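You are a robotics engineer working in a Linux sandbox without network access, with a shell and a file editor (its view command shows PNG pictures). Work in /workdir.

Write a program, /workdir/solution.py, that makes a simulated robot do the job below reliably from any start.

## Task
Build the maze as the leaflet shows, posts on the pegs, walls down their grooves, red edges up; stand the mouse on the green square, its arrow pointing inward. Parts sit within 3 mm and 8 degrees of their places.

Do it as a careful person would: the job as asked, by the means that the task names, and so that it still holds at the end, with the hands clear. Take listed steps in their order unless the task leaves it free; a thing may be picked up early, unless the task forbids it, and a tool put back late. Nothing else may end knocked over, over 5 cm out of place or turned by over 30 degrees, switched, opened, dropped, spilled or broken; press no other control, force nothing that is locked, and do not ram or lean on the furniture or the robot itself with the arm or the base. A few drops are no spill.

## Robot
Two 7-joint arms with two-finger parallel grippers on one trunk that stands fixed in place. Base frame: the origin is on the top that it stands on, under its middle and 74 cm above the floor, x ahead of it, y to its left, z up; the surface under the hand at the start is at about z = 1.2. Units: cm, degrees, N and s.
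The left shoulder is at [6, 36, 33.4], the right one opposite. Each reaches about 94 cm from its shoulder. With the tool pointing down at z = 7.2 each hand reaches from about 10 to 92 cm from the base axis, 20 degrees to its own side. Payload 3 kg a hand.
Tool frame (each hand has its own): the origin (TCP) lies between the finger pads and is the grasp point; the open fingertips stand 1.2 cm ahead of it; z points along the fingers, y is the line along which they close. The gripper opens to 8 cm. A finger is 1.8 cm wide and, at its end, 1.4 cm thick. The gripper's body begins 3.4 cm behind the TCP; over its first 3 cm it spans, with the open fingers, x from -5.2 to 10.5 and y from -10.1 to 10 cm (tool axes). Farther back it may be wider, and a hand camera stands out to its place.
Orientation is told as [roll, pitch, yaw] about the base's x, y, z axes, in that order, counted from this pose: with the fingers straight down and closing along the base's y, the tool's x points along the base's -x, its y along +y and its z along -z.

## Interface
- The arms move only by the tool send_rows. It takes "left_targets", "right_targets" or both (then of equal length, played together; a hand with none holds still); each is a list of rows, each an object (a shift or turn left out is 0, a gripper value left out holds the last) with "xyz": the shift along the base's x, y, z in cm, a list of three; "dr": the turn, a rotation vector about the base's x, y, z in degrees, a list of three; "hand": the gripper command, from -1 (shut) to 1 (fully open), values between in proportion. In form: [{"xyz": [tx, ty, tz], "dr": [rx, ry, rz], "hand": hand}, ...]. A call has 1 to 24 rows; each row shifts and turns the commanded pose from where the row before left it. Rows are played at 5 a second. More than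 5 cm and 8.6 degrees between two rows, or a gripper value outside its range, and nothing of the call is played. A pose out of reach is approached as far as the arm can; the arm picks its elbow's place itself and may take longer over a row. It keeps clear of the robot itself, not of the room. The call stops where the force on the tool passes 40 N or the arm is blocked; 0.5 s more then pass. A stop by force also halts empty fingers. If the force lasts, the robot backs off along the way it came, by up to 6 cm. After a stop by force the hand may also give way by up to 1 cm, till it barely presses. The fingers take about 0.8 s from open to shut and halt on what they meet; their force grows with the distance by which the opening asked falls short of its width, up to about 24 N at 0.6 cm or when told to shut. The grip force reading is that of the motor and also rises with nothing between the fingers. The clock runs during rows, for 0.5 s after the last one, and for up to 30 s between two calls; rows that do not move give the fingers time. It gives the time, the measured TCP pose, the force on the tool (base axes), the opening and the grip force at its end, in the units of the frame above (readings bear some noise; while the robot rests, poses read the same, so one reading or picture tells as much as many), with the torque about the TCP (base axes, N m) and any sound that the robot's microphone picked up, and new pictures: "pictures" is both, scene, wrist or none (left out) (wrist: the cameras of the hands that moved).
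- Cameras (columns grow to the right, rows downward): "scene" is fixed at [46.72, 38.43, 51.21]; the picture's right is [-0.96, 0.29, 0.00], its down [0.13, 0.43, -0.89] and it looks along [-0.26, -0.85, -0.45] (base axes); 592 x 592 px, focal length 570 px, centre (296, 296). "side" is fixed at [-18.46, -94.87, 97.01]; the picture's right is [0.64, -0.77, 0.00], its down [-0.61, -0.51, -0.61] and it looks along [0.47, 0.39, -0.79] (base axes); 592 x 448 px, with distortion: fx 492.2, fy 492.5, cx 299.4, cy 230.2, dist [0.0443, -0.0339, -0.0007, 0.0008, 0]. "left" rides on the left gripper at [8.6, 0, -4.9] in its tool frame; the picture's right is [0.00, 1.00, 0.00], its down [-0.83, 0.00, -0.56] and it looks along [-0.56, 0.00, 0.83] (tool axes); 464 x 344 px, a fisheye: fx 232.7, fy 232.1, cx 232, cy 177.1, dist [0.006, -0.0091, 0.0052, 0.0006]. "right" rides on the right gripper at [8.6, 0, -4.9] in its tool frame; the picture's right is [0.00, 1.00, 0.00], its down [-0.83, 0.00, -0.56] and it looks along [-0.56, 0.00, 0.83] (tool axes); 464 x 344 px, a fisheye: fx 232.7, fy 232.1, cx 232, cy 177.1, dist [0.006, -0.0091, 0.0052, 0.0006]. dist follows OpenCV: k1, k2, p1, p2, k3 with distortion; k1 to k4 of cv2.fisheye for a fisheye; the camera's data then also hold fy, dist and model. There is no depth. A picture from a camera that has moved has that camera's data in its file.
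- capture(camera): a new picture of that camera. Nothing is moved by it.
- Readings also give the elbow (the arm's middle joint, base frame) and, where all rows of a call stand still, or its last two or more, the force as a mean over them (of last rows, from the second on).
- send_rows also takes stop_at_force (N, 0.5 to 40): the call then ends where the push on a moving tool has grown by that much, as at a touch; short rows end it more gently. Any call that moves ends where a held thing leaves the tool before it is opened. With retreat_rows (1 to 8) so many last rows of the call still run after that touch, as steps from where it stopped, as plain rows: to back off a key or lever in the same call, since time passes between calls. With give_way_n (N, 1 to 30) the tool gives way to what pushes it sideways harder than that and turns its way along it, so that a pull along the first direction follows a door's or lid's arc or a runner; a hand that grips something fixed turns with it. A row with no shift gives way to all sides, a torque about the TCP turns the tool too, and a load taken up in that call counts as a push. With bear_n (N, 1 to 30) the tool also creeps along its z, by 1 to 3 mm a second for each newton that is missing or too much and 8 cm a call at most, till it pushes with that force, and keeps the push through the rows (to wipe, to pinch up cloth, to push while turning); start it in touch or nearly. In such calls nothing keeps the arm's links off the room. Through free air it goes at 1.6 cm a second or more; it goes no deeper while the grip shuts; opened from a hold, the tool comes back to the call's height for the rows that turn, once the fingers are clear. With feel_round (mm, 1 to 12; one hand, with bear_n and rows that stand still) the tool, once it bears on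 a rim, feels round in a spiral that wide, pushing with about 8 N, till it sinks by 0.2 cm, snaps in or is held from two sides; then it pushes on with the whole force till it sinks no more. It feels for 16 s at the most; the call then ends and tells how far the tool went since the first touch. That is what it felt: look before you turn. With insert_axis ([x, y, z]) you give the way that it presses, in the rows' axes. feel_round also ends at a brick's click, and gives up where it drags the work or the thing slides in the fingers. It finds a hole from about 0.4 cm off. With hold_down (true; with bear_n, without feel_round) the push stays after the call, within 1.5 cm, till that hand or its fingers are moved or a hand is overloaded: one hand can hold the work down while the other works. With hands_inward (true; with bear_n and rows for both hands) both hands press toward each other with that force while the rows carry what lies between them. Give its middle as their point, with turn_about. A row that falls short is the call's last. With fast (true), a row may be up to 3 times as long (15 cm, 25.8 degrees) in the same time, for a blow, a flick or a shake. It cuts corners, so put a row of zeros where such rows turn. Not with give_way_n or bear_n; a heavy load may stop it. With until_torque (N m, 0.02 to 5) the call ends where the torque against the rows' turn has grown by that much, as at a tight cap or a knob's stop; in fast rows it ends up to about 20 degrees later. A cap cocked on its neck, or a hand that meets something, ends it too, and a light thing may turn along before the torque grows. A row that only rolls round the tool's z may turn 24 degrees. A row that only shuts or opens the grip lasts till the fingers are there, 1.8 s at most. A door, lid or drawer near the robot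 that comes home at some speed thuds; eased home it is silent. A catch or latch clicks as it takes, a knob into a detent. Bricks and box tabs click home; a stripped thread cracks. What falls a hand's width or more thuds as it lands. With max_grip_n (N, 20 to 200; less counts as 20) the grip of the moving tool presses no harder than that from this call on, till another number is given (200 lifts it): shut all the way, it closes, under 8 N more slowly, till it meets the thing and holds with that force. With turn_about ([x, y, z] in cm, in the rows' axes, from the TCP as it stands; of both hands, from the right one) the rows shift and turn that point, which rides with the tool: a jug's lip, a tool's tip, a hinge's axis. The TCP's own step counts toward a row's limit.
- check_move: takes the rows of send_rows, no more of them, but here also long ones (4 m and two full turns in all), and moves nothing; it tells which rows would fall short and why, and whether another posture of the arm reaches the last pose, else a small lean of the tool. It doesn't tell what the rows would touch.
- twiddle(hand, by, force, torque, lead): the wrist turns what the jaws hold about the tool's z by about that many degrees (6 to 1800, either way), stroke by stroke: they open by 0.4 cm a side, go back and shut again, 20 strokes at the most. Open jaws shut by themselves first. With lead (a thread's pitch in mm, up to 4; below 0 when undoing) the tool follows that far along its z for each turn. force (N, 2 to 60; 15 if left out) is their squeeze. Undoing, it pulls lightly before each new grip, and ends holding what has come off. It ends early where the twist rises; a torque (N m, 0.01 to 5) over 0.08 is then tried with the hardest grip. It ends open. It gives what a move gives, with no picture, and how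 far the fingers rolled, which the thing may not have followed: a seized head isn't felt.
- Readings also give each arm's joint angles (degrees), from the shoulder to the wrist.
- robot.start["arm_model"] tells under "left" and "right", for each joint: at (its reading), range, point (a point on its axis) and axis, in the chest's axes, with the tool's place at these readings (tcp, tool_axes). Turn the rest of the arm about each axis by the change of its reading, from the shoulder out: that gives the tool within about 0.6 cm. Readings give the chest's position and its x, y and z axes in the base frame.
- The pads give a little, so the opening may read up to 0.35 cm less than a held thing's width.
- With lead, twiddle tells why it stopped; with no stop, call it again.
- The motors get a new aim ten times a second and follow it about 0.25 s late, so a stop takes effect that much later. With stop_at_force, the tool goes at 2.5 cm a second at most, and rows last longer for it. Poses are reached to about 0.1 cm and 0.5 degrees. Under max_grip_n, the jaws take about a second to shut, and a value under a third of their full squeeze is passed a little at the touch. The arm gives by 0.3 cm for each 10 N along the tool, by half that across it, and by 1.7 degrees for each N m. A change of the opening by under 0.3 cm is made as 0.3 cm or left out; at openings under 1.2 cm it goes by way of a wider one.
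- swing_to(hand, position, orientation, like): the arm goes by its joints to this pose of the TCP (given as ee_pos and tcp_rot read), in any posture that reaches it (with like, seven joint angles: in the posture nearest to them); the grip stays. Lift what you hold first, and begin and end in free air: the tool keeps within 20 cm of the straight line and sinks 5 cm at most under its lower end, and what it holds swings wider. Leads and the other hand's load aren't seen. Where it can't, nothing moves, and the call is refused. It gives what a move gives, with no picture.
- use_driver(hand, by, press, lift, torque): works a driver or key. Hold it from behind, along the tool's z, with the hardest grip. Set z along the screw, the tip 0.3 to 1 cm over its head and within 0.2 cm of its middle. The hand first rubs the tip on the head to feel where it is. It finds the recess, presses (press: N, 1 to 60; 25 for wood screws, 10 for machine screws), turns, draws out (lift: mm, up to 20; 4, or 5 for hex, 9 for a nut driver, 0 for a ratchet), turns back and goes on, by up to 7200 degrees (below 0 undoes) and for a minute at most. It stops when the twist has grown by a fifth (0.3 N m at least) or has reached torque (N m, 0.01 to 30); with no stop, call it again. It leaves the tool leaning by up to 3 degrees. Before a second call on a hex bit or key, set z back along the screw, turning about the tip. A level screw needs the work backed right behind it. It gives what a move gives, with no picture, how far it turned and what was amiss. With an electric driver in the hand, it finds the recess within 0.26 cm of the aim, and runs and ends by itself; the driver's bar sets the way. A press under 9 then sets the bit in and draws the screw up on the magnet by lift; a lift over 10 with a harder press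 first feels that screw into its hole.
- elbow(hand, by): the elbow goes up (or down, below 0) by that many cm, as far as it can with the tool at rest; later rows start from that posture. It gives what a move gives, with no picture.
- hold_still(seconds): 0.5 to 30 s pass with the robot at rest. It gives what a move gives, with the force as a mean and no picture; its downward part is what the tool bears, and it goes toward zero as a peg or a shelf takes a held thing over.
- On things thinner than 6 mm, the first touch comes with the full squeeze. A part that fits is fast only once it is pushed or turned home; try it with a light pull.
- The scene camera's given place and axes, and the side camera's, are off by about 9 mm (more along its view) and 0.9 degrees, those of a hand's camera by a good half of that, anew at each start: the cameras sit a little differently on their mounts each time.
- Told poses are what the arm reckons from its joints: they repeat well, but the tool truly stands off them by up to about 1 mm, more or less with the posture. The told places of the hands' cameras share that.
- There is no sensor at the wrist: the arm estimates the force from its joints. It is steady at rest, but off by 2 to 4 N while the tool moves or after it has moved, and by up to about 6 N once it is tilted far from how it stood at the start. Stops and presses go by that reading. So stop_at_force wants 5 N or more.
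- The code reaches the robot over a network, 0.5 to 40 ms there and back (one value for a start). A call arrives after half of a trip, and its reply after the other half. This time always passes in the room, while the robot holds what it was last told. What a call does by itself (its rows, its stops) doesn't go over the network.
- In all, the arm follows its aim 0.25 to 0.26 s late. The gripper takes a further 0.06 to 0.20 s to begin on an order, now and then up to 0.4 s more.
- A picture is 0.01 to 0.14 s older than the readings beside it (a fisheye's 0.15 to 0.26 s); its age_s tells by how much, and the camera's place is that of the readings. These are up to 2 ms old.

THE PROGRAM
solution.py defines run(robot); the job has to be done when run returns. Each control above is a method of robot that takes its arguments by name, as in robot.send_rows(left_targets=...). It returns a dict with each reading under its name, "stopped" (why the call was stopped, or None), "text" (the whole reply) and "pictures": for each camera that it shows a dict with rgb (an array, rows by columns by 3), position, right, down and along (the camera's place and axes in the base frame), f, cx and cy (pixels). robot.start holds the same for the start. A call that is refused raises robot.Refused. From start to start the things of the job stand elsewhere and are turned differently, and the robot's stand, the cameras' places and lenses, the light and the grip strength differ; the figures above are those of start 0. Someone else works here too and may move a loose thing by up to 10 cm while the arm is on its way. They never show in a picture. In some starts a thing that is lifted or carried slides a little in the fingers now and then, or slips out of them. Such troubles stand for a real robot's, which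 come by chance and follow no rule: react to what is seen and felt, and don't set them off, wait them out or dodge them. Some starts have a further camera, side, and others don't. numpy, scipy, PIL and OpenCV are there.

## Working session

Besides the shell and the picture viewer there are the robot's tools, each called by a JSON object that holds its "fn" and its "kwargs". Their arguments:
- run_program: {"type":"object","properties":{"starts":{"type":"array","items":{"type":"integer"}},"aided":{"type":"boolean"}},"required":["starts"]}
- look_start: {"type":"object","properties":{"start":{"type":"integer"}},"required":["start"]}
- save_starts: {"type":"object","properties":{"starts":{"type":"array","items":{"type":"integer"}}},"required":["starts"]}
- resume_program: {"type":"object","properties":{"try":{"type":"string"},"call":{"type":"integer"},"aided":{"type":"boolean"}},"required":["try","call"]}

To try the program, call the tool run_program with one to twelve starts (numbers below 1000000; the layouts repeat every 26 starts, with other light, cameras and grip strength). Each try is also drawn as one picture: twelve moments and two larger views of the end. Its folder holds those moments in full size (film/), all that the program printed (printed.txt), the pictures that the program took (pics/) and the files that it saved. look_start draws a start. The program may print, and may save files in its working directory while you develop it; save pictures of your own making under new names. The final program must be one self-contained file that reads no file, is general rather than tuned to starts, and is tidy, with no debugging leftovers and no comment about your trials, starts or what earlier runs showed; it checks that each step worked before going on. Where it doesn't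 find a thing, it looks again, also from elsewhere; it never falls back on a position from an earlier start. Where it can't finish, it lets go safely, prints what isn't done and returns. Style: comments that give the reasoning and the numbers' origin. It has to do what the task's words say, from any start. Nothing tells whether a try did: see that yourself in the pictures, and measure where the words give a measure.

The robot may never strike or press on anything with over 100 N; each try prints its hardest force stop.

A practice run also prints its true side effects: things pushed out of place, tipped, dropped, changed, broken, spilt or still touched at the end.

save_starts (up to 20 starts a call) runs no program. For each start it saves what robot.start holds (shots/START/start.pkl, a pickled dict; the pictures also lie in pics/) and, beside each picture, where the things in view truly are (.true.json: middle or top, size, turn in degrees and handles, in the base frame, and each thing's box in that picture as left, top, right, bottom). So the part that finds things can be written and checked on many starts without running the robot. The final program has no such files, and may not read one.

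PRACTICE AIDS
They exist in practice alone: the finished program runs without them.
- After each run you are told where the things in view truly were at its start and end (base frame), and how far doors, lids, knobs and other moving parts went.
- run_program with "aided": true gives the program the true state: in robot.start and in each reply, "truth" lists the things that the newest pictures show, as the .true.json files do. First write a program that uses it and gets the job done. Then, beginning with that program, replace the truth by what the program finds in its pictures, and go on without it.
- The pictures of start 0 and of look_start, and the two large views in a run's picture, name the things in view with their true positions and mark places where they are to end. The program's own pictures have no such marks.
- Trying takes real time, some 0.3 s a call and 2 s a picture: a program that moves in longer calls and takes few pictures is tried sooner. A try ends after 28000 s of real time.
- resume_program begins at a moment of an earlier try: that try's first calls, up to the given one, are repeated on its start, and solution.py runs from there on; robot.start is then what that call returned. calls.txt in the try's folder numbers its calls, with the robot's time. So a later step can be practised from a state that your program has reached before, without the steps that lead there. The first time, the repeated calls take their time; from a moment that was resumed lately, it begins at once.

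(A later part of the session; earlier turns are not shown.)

```bash
cd /workdir && cat src/30*
```

```text
# ---------------------------------------------------------------------------
# Pictures of a hand's camera, and fitting edges to them
# ---------------------------------------------------------------------------

def camera_pose(picture):
    axes = np.array([picture['right'], picture['down'], picture['along']]).T
    return pose(Rotation.from_matrix(axes).as_matrix(), picture['position'])


def tint(rgb):
    """A channel that is 0 on wood and on all greys, high on red, low on green and yellow.

    Wood and greys span a plane in colour space, about 1.12 R - 2 G + 0.91 B = 0.
    It is fitted anew to follow the colour cast, and held near that by a weak pull."""
    usual = np.array([1.12, -2.0, 0.91]) / norm(np.array([1.12, -2.0, 0.91]))
    colours, normal = rgb[::3, ::3].reshape(-1, 3).astype(float), usual
    for _ in range(6):
        weight = 1 / (1 + (colours @ normal / 2.5) ** 2) ** 2
        moment = (colours.T * weight) @ colours + 2e4 * (np.eye(3) - np.outer(usual, usual))
        normal = np.linalg.eigh(moment)[1][:, 0]
    return (rgb @ (normal * -2 / normal[1])).astype(np.float32)


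def finger_boxes(tool, opening):
    """The fingers thicken from 1.4 cm at the pad to 2.6 cm at the root."""
    return [(tool @ turn('z', side), (-1.0, opening / 2, low), (1.0, opening / 2 + thick, high))
            for side in (0, 180) for low, high, thick in ((-0.6, 1.2, 1.4), (-3.4, -0.6, 2.6))]


class View:
    """A fisheye picture with the pose of the tool that took it."""

    def __init__(self, picture, tool, mount, opening):
        self.rgb, self.tool, self.mount, self.opening = picture['rgb'], tool, mount, opening
        self.focal = np.array([picture['f'], picture['fy']])
        self.centre = np.array([picture['cx'], picture['cy']])
        self.lens = np.r_[picture['dist'][::-1], 1]
        red = tint(self.rgb)
        blue = self.rgb[..., 2].astype(np.float32)
        self.channels = {RED: red, PRINT: -red, PALE: blue, SHADE: blue}
        # Even small, blurred caps reach 30 in that channel; wood and blue stay under 12.
        self.reds = (cv2.GaussianBlur(red, (0, 0), 0.8) > 20).astype(np.uint8)
        # The image circle leaves the corners black.
        self.lit = cv2.erode(cv2.morphologyEx((self.rgb.max(2) > 6).astype(np.uint8), cv2.MORPH_CLOSE,
                                              np.ones((9, 9))), np.ones((7, 7)))

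    @property
    def camera(self):
        return self.tool @ self.mount

    def pixels(self, points):
        """Where points, given in the camera's frame, show."""
        across = np.hypot(points[..., 0], points[..., 1]) + 1e-12
        angle = np.arctan2(across, points[..., 2])
        bent = angle * np.polyval(self.lens, np.minimum(angle, 1.3) ** 2) / across
        return points[..., :2] * bent[..., None] * self.focal + self.centre

    def scale(self, frame):
        """Pixels to the cm at a thing."""
        return self.focal[0] / norm(frame[:3, 3] - self.camera[:3, 3])

    def project(self, points):
        return self.pixels(apply(inv(self.camera), points))

    def onto(self, pixels, height):
        """Where the rays of these pixels meet a level plane."""
        bent = (np.asarray(pixels) - self.centre) / self.focal
        radius = angle = norm(bent) + 1e-12
        for _ in range(4):
            angle = radius / np.polyval(self.lens, np.minimum(angle, 1.3) ** 2)
        rays = np.concatenate([bent * (np.sin(angle) / radius)[..., None], np.cos(angle)[..., None]], -1)
        rays, eye = rays @ self.camera[:3, :3].T, self.camera[:3, 3]
        return eye + rays * ((height - eye[2]) / np.minimum(rays[..., 2:], -1e-3))

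    def patches(self, mask, height):
        """The connected patches of a mask, laid on a level plane: for each its
        pose (x along its length), its length and its width."""
        _, labels, stats, _ = cv2.connectedComponentsWithStats(mask.astype(np.uint8) & self.lit)
        for label in np.flatnonzero(stats[1:, cv2.CC_STAT_AREA] >= 8) + 1:
            points = self.onto(np.argwhere(labels == label)[:, ::-1], height)[:, :2]
            (x, y), (length, width), yaw = cv2.minAreaRect(points.astype(np.float32))
            yield flat(x, y, yaw + 90 * (width > length)), max(length, width), min(length, width)

    @staticmethod
    def sample(image, pixels):
        pixels = pixels.astype(np.float32)
        return cv2.remap(image, pixels[..., 0], pixels[..., 1], cv2.INTER_LINEAR)

    def fingers(self):
        return finger_boxes(self.tool, self.opening)

    def shows(self, points, blockers):
        """Which points lie within the picture with nothing before them."""
        seen = apply(inv(self.camera), points)
        inside = (seen[:, 2] > 0) & (self.sample(self.lit, self.pixels(seen)[None])[0] > 0)
        return inside & ~Boxes(self.fingers() + list(blockers)).hide(self.camera[:3, 3], points, 0.12)

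    def trace(self, edges, frame, reach, blockers=()):
        """Looks for the edges of a thing at frame, up to reach pixels to either side.

        Returns the samples found, as (points in the thing's frame, pixels, normals
        in the picture), and how many should have shown."""
        to_camera = inv(self.camera) @ frame
        seen = moved(edges, to_camera)
        points = seen['point']
        # A white face seen edge on, within 7 degrees, is too thin to show.
        grazing = 0.12 * norm(points) * (edges['channel'] >= PALE)
        keep = ((points * seen['front']).sum(1) < -grazing) & ((points * seen['back']).sum(1) >= 0)
        keep &= self.shows(apply(frame, edges['point']), blockers)
        at = self.pixels(points)
        along = self.pixels(points + 0.01 * seen['along']) - at
        normal = np.c_[-along[:, 1], along[:, 0]] / (norm(along)[:, None] + 1e-12)
        normal *= np.sign(((self.pixels(points + 0.01 * seen['out']) - at) * normal).sum(1))[:, None]
        steps = np.arange(-reach - 2, reach + 2.01, 0.25)
        lines = at[:, None] + steps[:, None] * normal[:, None]
        keep &= self.sample(self.lit, lines).all(1)
        if not keep.any():
            return (np.zeros((0, 3)), np.zeros((0, 2)), np.zeros((0, 2))), 0
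        edges, at, normal, lines = edges[keep], at[keep], normal[keep], lines[keep]
        channel = edges['channel'][:, None]
        change = np.diff(np.choose(channel, [self.sample(image, lines) for image in self.channels.values()]))
        # The steepest fall, nearer ones preferred; then the centre of the fall round it.
        fall, middles = np.where(channel == SHADE, np.abs(change), np.maximum(-change, 0)), (steps[1:] + steps[:-1]) / 2
        smooth = cv2.GaussianBlur(fall, (9, 1), 2) * np.exp(-0.5 * (middles / reach) ** 2)
        found = middles[np.where(np.abs(middles) <= reach, smooth, 0).argmax(1)]
        for _ in range(3):
            weight = fall * np.clip(4.5 - 2 * np.abs(middles - found[:, None]), 0, 1)
            found = (weight * middles).sum(1) / (weight.sum(1) + 1e-6)
        # The grain is under 2 grey levels; the kit's edges fall by 30 and more.
        good = (weight.sum(1) > 16) & (np.abs(found) < reach)
        return (edges['point'][good], (at + found[:, None] * normal)[good], normal[good]), len(edges)

    def misses(self, traced, to_camera):
        """By how many pixels the traced samples miss, with the thing at this pose in the camera's frame."""
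        points, pixels, normals = traced
        return ((self.pixels(apply(to_camera, points)) - pixels) * normals).sum(1)


def solve(misses, start, spread, scale):
    """Robust least squares: misses(x) in pixels, good to about scale; x is
    expected within spread of 0."""
    x, spread = np.array(start, float), np.asarray(spread, float)
    for _ in range(5):
        miss = misses(x)
        slope = np.array([(misses(x + step) - miss) / 1e-3 for step in np.eye(len(x)) * 1e-3])
        weight = 1 / (1 + (miss / scale) ** 2) ** 2 / scale ** 2
        x -= np.linalg.solve((slope * weight) @ slope.T + np.diag(spread ** -2.0),
                             (slope * weight) @ miss + x / spread ** 2)
    return x


def fit(views, edges, frame, spread, reaches, blockers=()):
    """Moves a thing from frame, by about spread at the most along and about its
    own axes, till its edges meet the pictures'. Returns its pose and the share
    of the edge samples that then lie within 0.7 pixels."""
    def misses(x):
        return np.concatenate([view.misses(traced, inv(view.camera) @ frame @ twist(x))
                               for view, (traced, _) in zip(views, traces)])

    x = np.zeros(6)
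    for reach in reaches:
        traces = [view.trace(edges, frame @ twist(x), reach, blockers) for view in views]
        x = solve(misses, x, spread, max(0.4, reach / 2.5))
    return frame @ twist(x), (np.abs(misses(x)) < 0.7).sum() / max(sum(due for _, due in traces), 8)
```

```bash
cd /workdir && cat src/40*
```

```text
# ---------------------------------------------------------------------------
# An arm: its joints, its shape and its moves
# ---------------------------------------------------------------------------

class Failed(Exception):
    """A step did not work; the text says which."""


class Slipped(Failed):
    """A part has left the fingers at this pose."""

    def __init__(self, kind, frame):
        super().__init__(f'a {kind} slipped out of the fingers')
        self.kind, self.frame = kind, frame


class Held:
    """A part in a hand: the grip, the opening that the fingers read on it, and its pose in
    the tool's frame, both as expected and as last seen."""

    def __init__(self, grip, width):
        self.kind, self.grip, self.width = grip.kind, grip, width
        self.expected = self.frame = inv(grip.holding)


def about(axis, angles):
    """Rotation matrices about y or z for an array of angles in radians."""
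    cos, sin, zero = np.cos(angles), np.sin(angles), np.zeros_like(angles)
    rows = ([cos, -sin, zero, sin, cos, zero, zero, zero, zero + 1] if axis == 'z' else
            [cos, zero, sin, zero, zero + 1, zero, -sin, zero, cos])
    return np.stack(rows, -1).reshape(-1, 3, 3)


def balls(xs, ys, zs, radius):
    return [(x, y, z, radius) for x in xs for y in ys for z in zs]


# The hand as balls (x, y, z, radius) in the tool's frame, from pictures of one hand by the other.
HAND = np.array(
    balls((-1.9, 1.9), np.linspace(-9.7, 9.7, 11), (-3.8,), 0.4)   # the body's lower edges
    + balls((-1.9, 1.9), (-9.7, 9.7), (-6,), 0.75)                 # its ends
    + balls((0,), np.linspace(-8, 8, 7), (-5.7, -8.6), 2.3)        # the body
    + balls((-5.1,), (-1.2, 1.2), (-4.7, -7.8), 0.4)               # the box on its back
    + [(9.3, 0, -6.2, 2.4), (5.5, 0, -7.6, 1.2)]                   # the camera on its stalk
    + [(0, 0, -13.5, 4.6), (0, -6.3, -13.5, 2.6), (0, 0, -19, 4.6), (0, 0, -23, 4.6)])  # the wrist


def finger_balls(opening):
    result = []
    for sign in (1, -1):
        for z, thick in ((1.0, 0.2), (1.0, 1.2), (0.2, 0.2), (0.2, 1.2), (-0.6, 0.2), (-0.6, 1.2), (-1.6, 1.8), (-2.6, 2.35)):
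            result += balls((-0.7, 0, 0.7), (sign * (opening / 2 + thick),), (z,), 0.2)
    return np.array(result)


def part_balls(kind, frame):
    """A held part as balls; frame is its pose in the tool's frame."""
    (half_x, half_y), radius = HALF[kind], 0.3
    result = np.array(balls(np.linspace(radius - half_x, half_x - radius, 2 + int(half_x)),
                            (radius - half_y, half_y - radius), (radius, TALL[kind] - radius), radius))
    result[:, :3] = apply(frame, result[:, :3])
    return result


class Arm:
    # Link lengths, as robot.start['arm_model'] tells them: shoulder to elbow, the
    # elbow's offset, elbow to wrist, the wrist's offset, wrist to TCP.
    UPPER, CROOK, FORE, OFFSET, HAND_LENGTH = 31.6, 8.25, 38.4, 8.8, 20.7
    # The balls of links(): wrist (2), forearm (4), elbow (3), upper arm (2), shoulder (2).
    LINK_RADII = np.array([4.8, 4.5, 3.5, 3.5, 6, 6, 5.7, 5.7, 5.7, 6, 6, 5.8, 5.8])

    def __init__(self, robot, side):
        self.robot, self.side, self.reading = robot, side, robot.hold_still(seconds=0.5)
        model = robot.start['arm_model'][side]
        self.shoulder = np.add(robot.start['chest position'], model['point'][0])
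        self.range = np.array(model['range'])
        # The left arm counts its joints 1, 3, 5 and 7 the other way round.
        self.sense = np.where(np.arange(7) % 2, 1, np.sign(model['axis'][0][2]))
        self.told_mount = inv(self.tool) @ camera_pose(self.picture())
        self.mount = self.told_mount  # until the camera is calibrated
        self.held = None

    # -- readings --

    @property
    def tool(self):
        return (pose(place=self.reading[self.side + '_ee_pos'])
                @ turn('xyz', self.reading[self.side + '_tcp_rot']) @ DOWN)

    @property
    def joints(self):
        return np.array(self.reading[self.side + '_joint angles'])

    @property
    def opening(self):
        return self.reading[self.side + '_grip_width']

    def read(self, reading):
        self.reading = reading
        if self.held and self.opening < self.held.width - 0.5:
            lost, self.held = self.held, None
            log('SLIPPED', self) #DEV
            raise Slipped(lost.kind, self.tool @ lost.frame)

    def shape(self):
        """The hand, its fingers and what they hold, as balls."""
        return np.vstack([HAND, finger_balls(self.opening)] + ([part_balls(self.held.kind, self.held.frame)] if self.held else []))

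    # -- kinematics --

    def chain(self, postures):
        """For rows of joint angles: how five links are turned, where elbow and wrist are, and the tool's poses."""
        q = np.radians(np.atleast_2d(postures) * self.sense).T
        root = about('z', q[0])
        upper = root @ about('y', q[1]) @ about('z', q[2])
        fore = upper @ about('y', q[3])
        wrist = fore @ about('z', q[4])
        hand = wrist @ about('y', q[5])
        elbow = self.shoulder + upper @ [self.CROOK, 0, self.UPPER]
        centre = elbow + fore @ [-self.CROOK, 0, self.FORE]
        tools = np.tile(np.eye(4), (q.shape[1], 1, 1))
        tools[:, :3, :3] = hand @ about('z', q[6])
        tools[:, :3, 3] = centre + hand @ [-self.OFFSET, 0, self.HAND_LENGTH]
        return root, upper, fore, wrist, hand, elbow, centre, tools

    def links(self, postures):
        """For rows of joint angles: the tool's poses and the middles of the links' balls."""
        root, upper, _, wrist, _, elbow, centre, tools = self.chain(postures)
        middles = ([centre + wrist @ at for at in ([0, 0, 0], [0, 7, 0], [0, 8, -9], [0, 6, -16], [0, 0, -24], [0, 0, -32])]
                   + [elbow + upper @ [0, y, 0] for y in (0, -5.5, 5.5)]
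                   + [self.shoulder + upper @ [0, 0, z] for z in (22, 12)]
                   + [self.shoulder + root @ [0, y, 0] for y in (-7, 7)])
        return tools, np.stack(middles, 1)

    def freedom(self, postures):
        """The Jacobian's least singular value, in m and radians. Under about 0.05 the
        joints have to race for a small move, and the robot refuses to carry things."""
        root, upper, fore, wrist, hand, elbow, centre, tools = self.chain(postures)
        axes = np.stack([root @ Z, root @ Y, upper @ Z, upper @ Y, fore @ Z, wrist @ Y, hand @ Z], 1)
        tcp = tools[:, :3, 3]
        levers = np.stack([tcp - point for point in [self.shoulder] * 3 + [elbow, centre, centre, tcp]], 1)
        jacobian = np.concatenate([np.cross(axes, levers) / 100, axes], -1)
        return np.sqrt(np.abs(np.linalg.eigvalsh(jacobian.transpose(0, 2, 1) @ jacobian)[:, 0]))

    def postures(self, tool):
        """All postures that reach a pose, one for each degree of joint 7 and each branch."""
        q7 = np.radians(np.arange(*self.range[6]) * self.sense[6])
        hand = tool[:3, :3] @ about('z', -q7)
        back = (self.shoulder - tool[:3, 3]) @ hand + [-self.OFFSET, 0, self.HAND_LENGTH]
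        upper, fore = np.hypot(self.CROOK, self.UPPER), np.hypot(self.CROOK, self.FORE)
        found = []
        with np.errstate(invalid='ignore'):
            # The distance from wrist to shoulder sets the elbow, its direction joints 5 and 6.
            q4 = (np.arccos((norm(back) ** 2 - upper ** 2 - fore ** 2) / (2 * upper * fore))
                  + np.arctan2(self.CROOK, self.UPPER) + np.arctan2(self.CROOK, self.FORE))
            seen = -(about('y', -q4) @ [self.CROOK, 0, self.UPPER] + [-self.CROOK, 0, self.FORE])
            lean = np.arcsin(-back[:, 1] / seen[:, 0])
            for q5, side in itertools.product((lean, np.pi - lean), (1, -1)):
                q6 = np.arctan2(seen[:, 0] * np.cos(q5), seen[:, 2]) - np.arctan2(back[:, 0], back[:, 2])
                rest = hand @ about('y', -q6) @ about('z', -q5) @ about('y', -q4)
                found.append(np.c_[np.arctan2(side * rest[:, 1, 2], side * rest[:, 0, 2]), side * np.arccos(rest[:, 2, 2]),
                                   np.arctan2(side * rest[:, 2, 1], -side * rest[:, 2, 0]), q4, q5, q6, q7])
            found = np.degrees(np.vstack(found)) * self.sense
            found[:, :6] = (found[:, :6] + 180) % 360 - 180
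            # The elbow is straight at 27 degrees.
            return found[(self.play(found).min(1) > 1.5) & (found[:, 3] > 35)]

    def play(self, postures):
        """How far each joint is from its ends."""
        return np.minimum(postures - self.range[:, 0], self.range[:, 1] - postures)

    # -- moves --

    def rows_to(self, target, stride):
        """Rows along the straight line from the measured pose to target."""
        tool = self.tool
        way, swing = target[:3, 3] - tool[:3, 3], untwist(target @ inv(tool))[3:]
        count = int(np.ceil(max(norm(way) / stride, norm(swing) / min(8, 5 * stride), 1)))
        return [{'xyz': (way / count).tolist(), 'dr': (swing / count).tolist()}] * count

    def play_rows(self, rows, **options):
        """Tells whether all rows were played."""
        for first in range(0, len(rows), 24):
            self.read(self.robot.send_rows(**{self.side + '_targets': rows[first:first + 24]}, **options))
            log('rows', self) #DEV
            if self.reading['stopped']:
                return False
        return True

    def can_reach(self, target):
        """Whether the robot itself finds the straight move to a pose clear."""
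        row = {'xyz': (target[:3, 3] - self.tool[:3, 3]).tolist(), 'dr': untwist(target @ inv(self.tool))[3:].tolist()}
        text = self.robot.check_move(**{self.side + '_targets': [row]})['text']
        if 'short' in text: note('check_move:', text, self.joints.round().tolist(), target[:3, 3].round(1)) #DEV
        return 'short' not in text

    def move(self, target, stride=2.0, **options):
        """A straight move; tells whether it got there."""
        return (self.play_rows(self.rows_to(target, stride), **options)
                and norm(self.tool[:3, 3] - target[:3, 3]) < 0.5)

    def settle(self, target):
        """Moves on till the readings meet target as well as the joints' friction lets them."""
        for _ in range(3):
            if norm(self.tool[:3, 3] - target[:3, 3]) < 0.05 and angle_between(self.tool, target) < 0.35:
                break
            if not self.move(target, 1.0, stop_at_force=10):
                raise Failed('the hand was held up where it should be free')

    def rise(self, height):
        """Straight up till the TCP is this high."""
        for _ in range(3):
            if self.tool[2, 3] < height - 0.5:
                self.move(shift(z=height - self.tool[2, 3]) @ self.tool, 1.5)

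    def swing(self, posture, halvings=3):
        """Goes by the joints to a posture; tells whether it got there. The robot takes
        the halves of many a swing that it refuses whole, and the shortest as straight moves."""
        tool = self.links(posture)[0][0]
        angles = Rotation.from_matrix((tool @ DOWN)[:3, :3]).as_euler('xyz', degrees=True)
        try:
            self.read(self.robot.swing_to(hand=self.side, position=tool[:3, 3].tolist(),
                                          orientation=angles.tolist(), like=list(map(float, posture))))
        except self.robot.Refused:
            note('REFUSED swing', self.side, self.joints.round().tolist(), np.round(posture).tolist(), tool[:3, 3].round(1), angles.round(), halvings) #DEV
            if halvings:
                return self.swing((self.joints + posture) / 2, halvings - 1) and self.swing(posture, halvings - 1)
            return self.can_reach(tool) and self.move(tool)
        log('swing(%d)' % np.abs(posture - self.joints).max(), self) #DEV
        if self.reading['stopped'] or norm(self.tool[:3, 3] - tool[:3, 3]) > 1:
            raise Failed(f'the {self.side} arm was stopped in a swing: {self.reading["stopped"]}')
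        return True

    def jaws(self, opening):
        self.play_rows([{'hand': float(np.clip(opening / 4 - 1, -1, 1))}])

    def picture(self):
        return self.robot.capture(camera=self.side)['pictures'][self.side]

    def look(self):
        """A picture at rest: it is up to 0.26 s old, and the arm follows its aim as late."""
        self.read(self.robot.hold_still(seconds=0.5))
        picture = self.picture()
        view = View(picture, camera_pose(picture) @ inv(self.told_mount), self.mount, self.opening)
        keep(view, picture, self) #DEV
        return view
```

```bash
cd /workdir && cat src/50*
```

```text
# ---------------------------------------------------------------------------
# What is in the way, and ways round it
# ---------------------------------------------------------------------------

# The robot's camera mast (foot, plate and leaning pole) and the back of an arm's base.
MAST = [(np.eye(4), (-3.5, -3.5, 0), (3.5, 3.5, 8.5)), (np.eye(4), (-12, -2.9, 8.5), (7.2, 2.9, 10.5)),
        (shift(z=9) @ turn('y', -10), (-2.5, -2.5, 0), (2.5, 2.5, 90))]
BASE_BACK = (-15.5, -9.5, 0), (-4, 9.5, 7)
# Upright columns as the robot reckons them (felt out with check_move): radius, top.
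MAST_FOOT, BASE_FOOT, BASE_NECK = (5.0, 3.5), (7.9, 14.0), (6.0, 33.4)
# The board is screwed to a bench that stands in a corner of the room.
BOARD_AHEAD = 36.0                   # of the robot, give or take 2 cm
BENCH_BACK, BENCH_END = 39.0, -62.0  # from the board's middle
OTHER_KIT = (5, 66, 0), (BENCH_BACK, 150, 27)  # further along the bench, with a leaflet of its own
# The leaflet leans back by 30 degrees; its frame lies in the middle of its lower edge.
LEAFLET_LEAN, LEAFLET_HALF, LEAFLET_LENGTH = 30.0, 21.5, 30.0
LEAFLET_FOOT = 18.0  # behind the board's middle, give or take a few cm


class Loose:
    """A part that is not built in yet, and from how far it was seen."""

    def __init__(self, kind, frame, seen_from=np.inf):
        self.kind, self.frame, self.seen_from = kind, frame, seen_from

    @property
    def upright(self):
        return self.frame[2, 2] > 0.998

    @property
    def middle(self):
        return middle_of(self.kind, self.frame)


class Room:
    """What is known to be where."""

    def __init__(self, arms):
        self.arms = arms
        self.board = None
        self.leaflet = None
        self.built = []    # slots
        self.loose = []
        self.mishaps = []  # (arm, the tool's pose at which something went wrong)

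    def things(self, without=()):
        """The board and all parts as boxes, but for the given slots and loose parts."""
        if self.board is None:
            return []
        half_x, half_y = 1.5 * PITCH + 1, 2 * PITCH + 1
        boxes = [(self.board, (-half_x, -half_y, 0), (half_x, half_y, FLOOR))]
        boxes += [box_of(slot[0], self.board @ seat(slot)) for slot in RIM + self.built if slot not in without]
        boxes += [(self.board @ seat(slot), (-PEG[0], -PEG[0], 0), (PEG[0], PEG[0], PEG[1])) for slot in LEAFLET[0]]
        return boxes + [box for part in self.loose if part not in without for box in solids(part.kind, part.frame)]

    def easel(self):
        """The leaflet's stand as a box; as wide as it may be while its place is not known."""
        frame, half = self.leaflet, LEAFLET_HALF
        if frame is None:
            frame, half = ((shift(x=BOARD_AHEAD + LEAFLET_FOOT - 3), 200) if self.board is None else
                           (self.board @ shift(x=LEAFLET_FOOT - 1), LEAFLET_HALF + 6))
        return frame @ turn('y', LEAFLET_LEAN), (0, -half, 0), (16, half, LEAFLET_LENGTH)

    def blockers(self, looking):
        """The big things that may stand between an arm's camera and the table, as boxes."""
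        boxes = MAST + [self.easel()]
        for arm in self.arms:
            boxes += [(shift(*arm.shoulder[:2]), (-6.5, -6.5, 0), (6.5, 6.5, arm.shoulder[2])), (shift(*arm.shoulder[:2]), *BASE_BACK)]
            middles = arm.links(arm.joints)[1][0]
            boxes += [(pose(place=middle), (-0.8 * radius,) * 3, (0.8 * radius,) * 3) for middle, radius in zip(middles, Arm.LINK_RADII)]
        if looking.held:
            boxes.append(box_of(looking.held.kind, looking.tool @ looking.held.frame))
        return boxes

    def on_board(self, point):
        x, y, _ = apply(inv(self.board), point)
        return abs(x) < 1.5 * PITCH + 1.3 and abs(y) < 2 * PITCH + 1.3

    def on_table(self, point):
        """Whether a place is on the bench near the board, but not on the board or under the leaflet."""
        x, y, _ = apply(inv(self.board), point)
        under_leaflet = Boxes([self.easel()]).distance(np.r_[point[:2], 1]) < 0
        return -45 < x < BENCH_BACK and BENCH_END < y < -BENCH_END and not self.on_board(point) and not under_leaflet

    def floor(self, point):
        return FLOOR * self.on_board(point)

    def parked(self, arm):
        """A high posture, turned to the arm's own side as far as the room's wall lets it."""
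        options = np.array([[q1, -25, 0, 120, 0, 85, np.clip(q1, -45, 0)] for q1 in range(-70, 1, 10)], float)
        end = -50 if self.board is None else self.board[1, 3] + BENCH_END
        return options[np.argmax(arm.links(options)[0][:, 1, 3] > end + 15)]


class Space:
    """The free space of one arm, with the other in a given posture.

    Gaps are what is left beyond a margin. The robot stops by itself 2 cm short of its own
    body, and keeps a wrist 5.5 cm farther from the other arm than that; the room's walls and
    the leaflet are known to about half of 1 cm."""
    OWN_MARGIN, WRIST_MARGIN, ROOM_MARGIN = 2.0, 5.5, 1.0

    def __init__(self, room, arm, other_posture, without=()):
        self.room, self.arm = room, arm
        other = next(each for each in room.arms if each is not arm)
        tools, middles = other.links(other_posture)
        self.other = (np.vstack([middles[0], apply(tools[0], [(0, -6, -5), (0, 6, -5), (9, 0, -6), (0, 0, -14), (0, 0, -22)])]),
                      np.r_[Arm.LINK_RADII, 7, 7, 3, 7, 5])
        self.columns = [(np.zeros(2), *MAST_FOOT)] + [(each.shoulder[:2], *size) for each in room.arms for size in (BASE_FOOT, BASE_NECK)]
        self.backs = Boxes((shift(*each.shoulder[:2]), *BASE_BACK) for each in room.arms)
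        self.furniture = Boxes(MAST + [room.easel()] + ([] if room.board is None else [(room.board, *OTHER_KIT)]))
        self.things = Boxes(room.things(without))

    def _gap(self, points, radii):
        own = np.minimum(self.backs.distance(points), (norm(points[..., None, :] - self.other[0]) - self.other[1]).min(-1))
        for middle, radius, top in self.columns:
            across, over = norm(points[..., :2] - middle) - radius, points[..., 2] - top
            own = np.minimum(own, np.where(over > 0, np.hypot(np.maximum(across, 0), over), across))
        x, y = (BOARD_AHEAD - 3, -np.inf) if self.room.board is None else self.room.board[:2, 3]
        room = np.minimum(self.furniture.distance(points), np.minimum(x + BENCH_BACK - points[..., 0], points[..., 1] - y - BENCH_END))
        return (np.minimum(own - self.OWN_MARGIN, room - self.ROOM_MARGIN) - radii).min(-1)

    def hand_gaps(self, tools, shape):
        """For poses of the tool: the gaps of these balls to the big things, and to the table and the parts."""
        points = np.einsum('nij,kj->nki', tools[:, :3, :3], shape[:, :3]) + tools[:, None, :3, 3]
        low = points[..., 2] - shape[:, 3]
        near = low < FLOOR + HEIGHT + 4
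        low[near] = np.minimum(low, 4)[near].clip(max=self.things.distance(points[near]) - np.broadcast_to(shape[:, 3], near.shape)[near])
        return self._gap(points, shape[:, 3]), low.min(-1)

    def link_gaps(self, postures):
        """The gaps of the arm's links, and of its wrist and hand to its own shoulder."""
        tools, middles = self.arm.links(postures)
        radii = Arm.LINK_RADII
        gap = np.minimum(self._gap(middles[:, :10], radii[:10]), (middles[:, :10, 2] - radii[:10]).min(1) - 7)
        hand = np.einsum('nij,kj->nki', tools[:, :3, :3], HAND[-24:, :3]) + tools[:, None, :3, 3]
        front, front_radii = np.concatenate([middles[:, :3], hand], 1), np.r_[radii[:3], HAND[-24:, 3]]
        own = (norm(front[:, :, None] - middles[:, None, 10:]) - front_radii[:, None] - radii[10:]).min((1, 2))
        other = (norm(middles[:, :1] - self.other[0]) - self.other[1]).min(1) - radii[0] - self.WRIST_MARGIN
        return np.minimum(gap, np.minimum(own, other) - self.OWN_MARGIN)

    def postures(self, tool):
        """The clear postures at a pose, and how awkward each is (about 1 for each fault)."""
        postures = self.arm.postures(tool)
        gap = self.link_gaps(postures)
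        postures, gap = postures[gap > 0], gap[gap > 0]
        middles = self.arm.links(postures)[1]
        plane = np.cross(middles[:, 0] - self.arm.shoulder, Z)
        elbow_out = np.abs(((middles[:, 6] - self.arm.shoulder) * plane).sum(1)) / norm(plane)
        return postures, ((np.maximum(1 - self.arm.play(postures) / 15, 0) ** 2).sum(1) + elbow_out / 40
                          + np.maximum(1 - gap / 3, 0) + np.maximum(55 - postures[:, 3], 0) / 15
                          + np.maximum(30 - middles[:, 6, 2], 0) / 5 + np.maximum(2 - self.arm.freedom(postures) / 0.04, 0)
                          + 1.5 * (np.abs(postures[:, 4]) > 100))

    def distrust(self, tool):
        """The cost of going again to where something went wrong; twice the very same is enough."""
        cost = 0
        for arm, old in self.room.mishaps:
            distance, angle = norm(old[:3, 3] - tool[:3, 3]), angle_between(old, tool)
            if arm is self.arm and distance < 4 and angle < 40:
                cost += 3 if distance < 1 and angle < 8 else 0.5
        return cost if cost < 6 else np.inf

    def descent(self, tools, shape, least=0.15):
        """For a line of poses from the lowest up: how awkward they are, and the
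        postures at the highest from which the arm can follow them, best first."""
        big, small = self.hand_gaps(np.array(tools), shape)
        if big.min() < 0 or small.min() < least or self.distrust(tools[0]) == np.inf:
            return np.inf, []
        postures, cost = self.postures(tools[0])
        for tool in tools[1:]:
            higher, higher_cost = self.postures(tool)
            change = np.abs(higher[:, None] - postures).max(-1)
            total = np.where(change < 30, np.maximum(cost, higher_cost[:, None]) + change / 100, np.inf).min(1, initial=np.inf)
            postures, cost = higher[total < np.inf], total[total < np.inf]
        if not len(postures):
            return np.inf, []
        order = np.argsort(cost)
        order = order[cost[order] < cost.min() + 0.5]
        return cost.min() + max(1 - big.min() / 2, 0) + max(1 - small.min() / 0.6, 0) + self.distrust(tools[0]), postures[order]

    def route(self, start, goal, shape, detour, freedom):
        """Postures through which the arm swings clear from start to goal, or None.

        swing_to goes straight by the joints as long as the tool keeps within 20 cm of
        its line and sinks less than 5 cm, so longer legs are cut in halves."""
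        def gaps(postures):
            big, small = self.hand_gaps(self.arm.links(postures)[0], shape)
            return np.array([np.minimum(big, self.link_gaps(postures)), small, self.arm.freedom(postures)]).min(1)

        def line(first, last):
            return np.linspace(first, last, 3 + int(np.abs(last - first).max() / 3))

        def clear(first, last):
            return (gaps(line(first, last)) > least).all()

        def legs(first, last):
            places = self.arm.links(line(first, last))[0][:, :3, 3]
            astray = norm(places - np.linspace(places[0], places[-1], len(places))).max()
            if astray < 16 and places[:, 2].min() > min(places[0, 2], places[-1, 2]) - 3:
                return [last]
            return legs(first, (first + last) / 2) + legs((first + last) / 2, last)

        least = np.minimum(gaps(np.array([start, goal])), (2, 3, freedom)) - (0.3, 0.3, 0.005)
        if not detour and clear(start, goal):
            return legs(start, goal)
        dice = np.random.default_rng(detour)
        for spread, count in itertools.product((8, 16, 30, 50), (1, 2)):
            for _ in range(40):
                vias = np.linspace(start, goal, count + 2)[1:-1] + dice.normal(0, spread, 7) + dice.normal(0, spread / 2, (count, 7))
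                path = [start, *np.clip(vias, self.arm.range[:, 0] + 8, self.arm.range[:, 1] - 8), goal]
                if np.min(path, 0)[3] > 35 and (gaps(np.array(path[1:-1])) > least).all() and all(map(clear, path, path[1:])):
                    return sum(map(legs, path, path[1:]), [])
        return None
```

```bash
cd /workdir && cat src/60* src/70*
```

```text
# ---------------------------------------------------------------------------
# Finding things in a picture
# ---------------------------------------------------------------------------

LEVEL = np.array([1, 1, 0.01, 0.01, 0.01, 10])  # how a part that stands on the table may lie off a guess


def find_board(view):
    """The board's pose, guessed from its two printed squares and fitted by its edges; or None."""
    (red, green, blue), hue = view.rgb.astype(float).transpose(2, 0, 1), view.channels[RED]
    yellow = (hue < -15) & (green < red) & (blue < 0.35 * green)
    masks = (hue < -40) & (green > 1.2 * red), cv2.dilate(yellow.astype(np.uint8), np.ones((3, 3))) > 0
    starts, goals = ([frame[:3, 3] + FLOOR * Z for frame, length, width in view.patches(mask, FLOOR)
                      if SQUARE < width and length < 3 * SQUARE] for mask in masks)
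    eye, across = view.camera[:3, 3], node(*CHEQUERED_CELL) - node(*GREEN_CELL)
    for start, goal in itertools.product(starts, goals):
        # The known distance of the squares makes up for the camera's uncertain height.
        scale = norm(across) / norm(goal - start)
        if abs(scale - 1) < 0.15:
            yaw = np.degrees(np.arctan2(*(goal - start)[1::-1]) - np.arctan2(*across[1::-1]))
            guess = pose(place=eye + ((start + goal) / 2 - eye) * scale - FLOOR * Z) @ turn('z', yaw)
            board, share = fit([view], BOARD_EDGES, guess, [1, 1, 1, 1.5, 1.5, 2], (6, 4, 3, 2, 2), rim_boxes(guess))
            note('board share', share, untwist(board).round(2)) #DEV
            if share > 0.55:
                return board
    return None


def rim_boxes(board):
    return [box_of(slot[0], board @ seat(slot)) for slot in RIM]


def fit_standing(view, kind, guess, blockers):
    """The pose of a part that stands near guess, and the share of its top's edges that agree."""
    return fit([view], TOP_EDGES[kind], guess, LEVEL, (max(2, 0.35 * view.scale(guess)), 2, 2), blockers)


def outline(kind, frame, margin=0.0):
    """Points round the top of a part."""
    half_x, half_y = np.add(HALF[kind], margin)
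    return apply(frame, [(x * half_x, y * half_y, TALL[kind]) for x in (-1, -0.5, 0, 0.5, 1) for y in (-1, 1)])


def guess_standing(view):
    """Red patches of a cap's size, and red marks beside a blue patch, as (kind, poses to try)."""
    red, _, blue = cv2.GaussianBlur(view.rgb, (0, 0), 0.8).astype(float).transpose(2, 0, 1)
    noses = [frame for frame, length, width in view.patches(blue > 1.4 * red + 6, 0.5) if 1.5 < width and length < 8]
    for frame, length, width in view.patches(view.reds, TALL['mouse']):
        for nose in noses:
            if 0.7 < width and length < 2.8 and 1.2 < apart(frame, nose) < 3.6:
                yaw = np.degrees(np.arctan2(*(nose - frame)[1::-1, 3]))
                yield 'mouse', [flat(*frame[:2, 3], yaw + more) @ shift(x=-BLOCK_AT) for more in (0, -20, 20)]
    for frame, length, width in view.patches(view.reds, HEIGHT):
        blur = 2 / view.scale(frame)
        if 7 < length < 9.5 + blur and width < 1.7 + blur:
            yield 'wall', [frame]
        elif 1.0 < width and length < 2.4 + blur:
            yield 'post', [frame @ turn('z', yaw) for yaw in (0, 30, 60)]  # too small for its patch to tell its turn


def find_standing(view, wanted, blockers):
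    """The parts that stand on the table, in full view at places that are wanted, as (kind, pose)."""
    found = []
    for kind, guesses in guess_standing(view):
        # The mouse's arrow, or a piece of a wall's cap, must not pass for a post.
        taken = Boxes(box_of(*each) for each in found).distance(guesses[0][:3, 3] + Z) < 0.3
        margin = 0.3 if kind == 'post' else -1.0 if kind == 'mouse' else -0.3
        if not taken and wanted(guesses[0]) and view.shows(outline(kind, guesses[0], margin), blockers).all():
            frame, share = max((fit_standing(view, kind, guess, blockers) for guess in guesses), key=lambda result: result[1])
            note('  seen', kind, frame[:2, 3].round(2), round(yaw_of(frame), 1), round(share, 2)) #DEV
            if share > 0.6:
                found.append((kind, frame))
    return found


def find_leaflet(view, board):
    """The leaflet's frame, from where its sides stand out against the wood; or None."""
    guess = board @ shift(x=LEAFLET_FOOT)
    lean, across, up = turn('y', LEAFLET_LEAN), np.arange(-32, 32, 0.2), np.linspace(2, 12, 11)
    pixels = view.project(apply(guess @ lean, [[(0, y, z) for y in across] for z in up]))
    red, _, blue = view.sample(view.rgb, pixels).astype(float).transpose(2, 0, 1)
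    paper = np.median(blue / (red + 1), 0)  # white, grey and black have twice the wood's share of blue
    span, rim = round(2 * LEAFLET_HALF / 0.2), 8
    step = np.convolve(paper, np.repeat([1, -1], rim), 'same')
    start = rim + np.argmax(step[rim:-span - rim] - step[span + rim:-rim])
    guess = guess @ shift(y=across[start] + LEAFLET_HALF)
    edges = moved(np.concatenate([edge(side * LEAFLET_HALF, Z, np.linspace(1, 13, 25), side, -X, NONE, PALE)
                                  for side in (Y, -Y)]), lean)
    frame, share = fit([view], edges, guess, [1, 1, 0.01, 0.01, 0.01, 1], (6, 4, 2, 2), rim_boxes(board))
    note('leaflet', untwist(inv(board) @ frame).round(2), round(share, 2)) #DEV
    return frame if share > 0.5 else None


def fit_held(view, held):
    """The pose of a held part in the tool's frame, and the share of its edges that agree.

    The pads leave it free only to slide along them and to swivel between them. Where it
    does not show as it was, it is sought lower down and swivelled, first by its top alone."""
    edges, top = (moved(each[held.kind], held.frame) for each in (ALL_EDGES, TOP_EDGES))
    results = [fit([view], edges, view.tool, [0.06, 0.1, 0.06, 0.3, 0.4, 0.3], (4, 3, 2, 2))]
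    for drop, swivel in itertools.product((0, 0.6, 1.2), (0, -10, 10)):
        start = shift(z=-drop) @ view.tool @ turn('y', swivel)
        start, _ = fit([view], top, start, [0.5, 0.1, 0.5, 0.3, 5, 0.3], (12, 8, 4))
        frame, share = fit([view], edges, start, [0.3, 0.1, 0.3, 0.3, 5, 0.3], (4, 3, 2, 2))
        results.append((frame, share - 0.15))  # a freer fit always agrees a little better
    frame, share = max(results, key=lambda result: result[1])
    note('held', untwist(inv(view.tool @ held.frame) @ frame @ held.frame).round(2), round(share, 2), round(results[0][1], 2), 'SLID' * (frame is not results[0][0])) #DEV
    return inv(view.tool) @ frame @ held.frame, share


# ---------------------------------------------------------------------------
# Getting to know the bench
# ---------------------------------------------------------------------------

LOOK_DOWN = pose(np.array([Y, X, -Z]).T)  # a camera that looks straight down, as it does from an unturned hand


class Surveyor:
    """Moves the arms about and keeps the room's picture up to date."""

    def __init__(self, robot):
        self.arms = [Arm(robot, 'right'), Arm(robot, 'left')]
        self.room = Room(self.arms)
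        self.sightings = []  # (arm, its tool's pose, the board's pose in its camera's frame)

    def other(self, arm):
        return self.arms[arm is self.arms[0]]

    def space(self, arm, without=()):
        """The arm's free space once the other arm is parked."""
        return Space(self.room, arm, self.room.parked(self.other(arm)), without)

    def travel(self, arm, postures):
        """Swings to the nearest of these postures that there is a way to."""
        space = Space(self.room, arm, self.other(arm).joints)
        goals = sorted(postures, key=lambda goal: norm(goal - arm.joints))
        for attempt in range(6):
            # The robot may refuse a leg that seems clear: then another goal is tried, and a roundabout way.
            way = space.route(arm.joints, goals[5 * attempt % len(goals)], arm.shape(), detour=attempt // 2)
            if way and all(map(arm.swing, way)):
                return
        raise Failed(f'no clear way for the {arm.side} arm')

    def is_parked(self, arm):
        return np.abs(arm.joints - self.room.parked(arm)).max() < 12

    def park(self, arm):
        if not self.is_parked(arm):
            self.travel(arm, [self.room.parked(arm)])

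    def go(self, arm, postures):
        self.park(self.other(arm))
        self.travel(arm, postures)

    def outlooks(self, arm, point, distance, headings=range(0, 360, 30), leans=(0, 17, 34)):
        """The ways to look down at a point, as (cost, the tool's pose, postures), best first."""
        space, found = self.space(arm), []
        for heading, lean in itertools.product(headings, leans):
            tool = flat(*point[:2], heading) @ turn('y', -lean) @ shift(z=distance) @ LOOK_DOWN @ inv(arm.mount)
            cost, postures = space.descent([tool], arm.shape(), least=5)
            if cost < np.inf:
                found.append((cost + lean / 30 + norm(postures - arm.joints).min() / 100, tool, postures))
        return sorted(found, key=lambda option: option[0])

    def look_from(self, arm, postures):
        if arm.held is None and arm.opening > 4:
            arm.jaws(2)  # open fingers hide more
        self.go(arm, postures)
        return arm.look()

    # -- the board and the cameras --

    def locate_board(self):
        """Looks along the bench till the board shows."""
        for arm in self.arms:
            # Up and back is away from the leaflet and the wall behind it, wherever they are.
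            x, _, z = arm.tool[:3, 3]
            arm.move(shift(x=min(50 - x, 0), z=max(38 - z, 0)) @ arm.tool, 4)
        right, left = self.arms
        for arm, y in ((right, -25), (right, -45), (right, 0), (left, 25), (left, 0)):
            for _, _, postures in self.outlooks(arm, (BOARD_AHEAD, y), 48)[:1]:
                view = self.look_from(arm, postures)
                self.room.board = find_board(view)
                if self.room.board is not None:
                    self.record(arm, view, self.room.board)
                    return arm
        raise Failed('the board is not to be seen')

    def record(self, arm, view, board):
        """Takes in a sighting of the board and works out anew where the board is and how the cameras sit."""
        self.sightings.append((arm, view.tool, inv(view.camera) @ board))
        guess = self.room.board

        def unpack(x):
            return (flat(guess[0, 3] + x[0], guess[1, 3] + x[1], yaw_of(guess) + x[2]),
                    {each: each.told_mount @ twist(six) for each, six in zip(self.arms, x[3:].reshape(2, 6))})

        def misses(x):
            # Told poses agree to about 0.04 cm and 0.1 degrees; a mount is off by about 0.6 cm and 0.6 degrees.
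            found, mounts = unpack(x)
            return np.concatenate([untwist(inv(found) @ tool @ mounts[each] @ seen) / np.repeat([0.04, 0.1], 3)
                                   for each, tool, seen in self.sightings] + [x[3:] / 0.6])

        start = np.concatenate([np.zeros(3)] + [untwist(inv(each.told_mount) @ each.mount) for each in self.arms])
        result = least_squares(misses, start, loss='soft_l1', f_scale=2)
        self.room.board, mounts = unpack(result.x)
        note('adjust', untwist(self.room.board).round(3), result.x[3:].round(3), result.fun[-18:-12].round(1)) #DEV
        for each in self.arms:
            each.mount = mounts[each]
        view.mount = arm.mount

    def calibrated(self, arm):
        return sum(each is arm for each, _, _ in self.sightings) >= 3

    def calibrate(self, arm):
        """Three sightings of the board with the hand turned well apart fix a camera's mount."""
        tried = [tool for each, tool, _ in self.sightings if each is arm]
        while not self.calibrated(arm):
            middle = self.room.board[:2, 3]
            nearer = (arm.shoulder[:2] - middle) * max(1 - 65 / norm(arm.shoulder[:2] - middle), 0)
            options = [(tool, postures) for _, tool, postures in self.outlooks(arm, middle + nearer, 32, leans=(17, 34) if tried else (0, 17))
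                       if all(norm(untwist(inv(old) @ tool)[3:]) > 55 for old in tried)]
            if not options:
                raise Failed(f'the {arm.side} camera cannot be calibrated')
            tried.append(options[0][0])
            view = self.look_from(arm, options[0][1])
            board = find_board(view)
            if board is None:
                board = self.sight_board(arm, view, reach=6)
            if board is not None:
                self.record(arm, view, board)

    def sight_board(self, arm, view, reach=3, near=np.eye(4)):
        """The board's pose as this picture shows it, best around a place on the board; or None."""
        blockers = self.room.blockers(arm) + self.room.things()[1:]
        spread = np.repeat([0.1, 0.15], 3) * reach / 3
        frame, share = fit([view], moved(BOARD_EDGES, inv(near)), self.room.board @ near, spread, (reach, 3, 2, 2), blockers)
        note('sight board', round(share, 2), untwist(inv(self.room.board @ near) @ frame).round(3)) #DEV
        return frame @ inv(near) if share > 0.55 else None

    def locate_leaflet(self, arm):
        for _, tool, postures in self.outlooks(arm, self.room.board[:2, 3] + (12, 0), 40, headings=(0, -20, 20), leans=(34,)):
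            view = self.look_from(arm, postures)
            board = self.sight_board(arm, view)
            if board is not None:
                self.record(arm, view, board)
            self.room.leaflet = find_leaflet(view, self.room.board)
            if self.room.leaflet is not None:
                return

    # -- the loose parts --

    def observe(self, arm, view):
        """Brings the list of loose parts up to date with a picture."""
        eye, blockers = view.camera[:3, 3], self.room.blockers(arm)

        def wanted(frame):  # the steeper the view, the better it tells a place
            return self.room.on_table(frame) and apart(frame, view.camera) < 1.5 * eye[2]

        unseen = list(self.room.loose)
        for kind, frame in find_standing(view, wanted, blockers):
            distance = norm(frame[:3, 3] - eye)
            known = [part for part in unseen if part.kind == kind and apart(part.frame, frame) < 1.5]
            if not known:
                self.room.loose.append(Loose(kind, frame, distance))
                note('new', kind, frame[:2, 3].round(1), round(yaw_of(frame))) #DEV
                continue
            part = known[0]
            unseen.remove(part)
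            if distance < part.seen_from + 5 or apart(part.frame, frame) > distance / 40:
                part.frame, part.seen_from = nearest_alike(kind, frame, part.frame), distance
        for part in unseen:
            marks = apply(part.frame, [(BLOCK_AT * (part.kind == 'mouse'), y, TALL[part.kind]) for y in (-0.3, 0, 0.3)])
            if (wanted(part.frame) and view.shows(outline(part.kind, part.frame), blockers + self.room.things([part])[1:]).all()
                    and not view.sample(view.reds, view.project(marks)[None]).any()):
                self.room.loose.remove(part)
                note('gone', part.kind, part.frame[:2, 3].round(1)) #DEV

    def look_at(self, point, distance):
        """Looks down at a point with the arm that suits best."""
        options = [(cost + self.handicap(arm), arm, postures) for arm in self.arms
                   for cost, _, postures in self.outlooks(arm, point, distance)[:1]]
        if options:
            _, arm, postures = min(options, key=lambda option: option[0])
            self.calibrate(arm)
            view = self.look_from(arm, postures)
            board = self.sight_board(arm, view)
            if board is not None and distance > 35:
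                self.record(arm, view, board)
            self.observe(arm, view)

    def handicap(self, arm):
        """What it costs to get an arm ready."""
        return 0.6 * (not self.is_parked(self.other(arm))) + 0.8 * (not self.calibrated(arm))

    def missing(self):
        """How many of the parts still needed are not known to be anywhere."""
        needed = [slot[0] for step in LEAFLET for slot in step if slot not in self.room.built]
        known = [part.kind for part in self.room.loose] + [arm.held.kind for arm in self.arms if arm.held]
        return sum(max(needed.count(kind) - known.count(kind), 0) for kind in HALF)

    def survey(self, first=()):
        """Looks over the bench, from ever more places, till all parts are found."""
        x, y = self.room.board[:2, 3]
        places = ([(point, 30) for point in first] + [((x, y + side), 42) for side in (-33, 33)]
                  + [((x + ahead, y + side), 36) for ahead, side in ((-20, 30), (-20, -30), (-20, 0), (14, 36), (14, -36))]
                  + [((x + ahead, y + side), 28) for ahead in (-26, -6, 16) for side in (-48, -28, 28, 48)])
        for point, distance in places:
            if not self.missing():
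                break
            self.look_at(point, distance)
```

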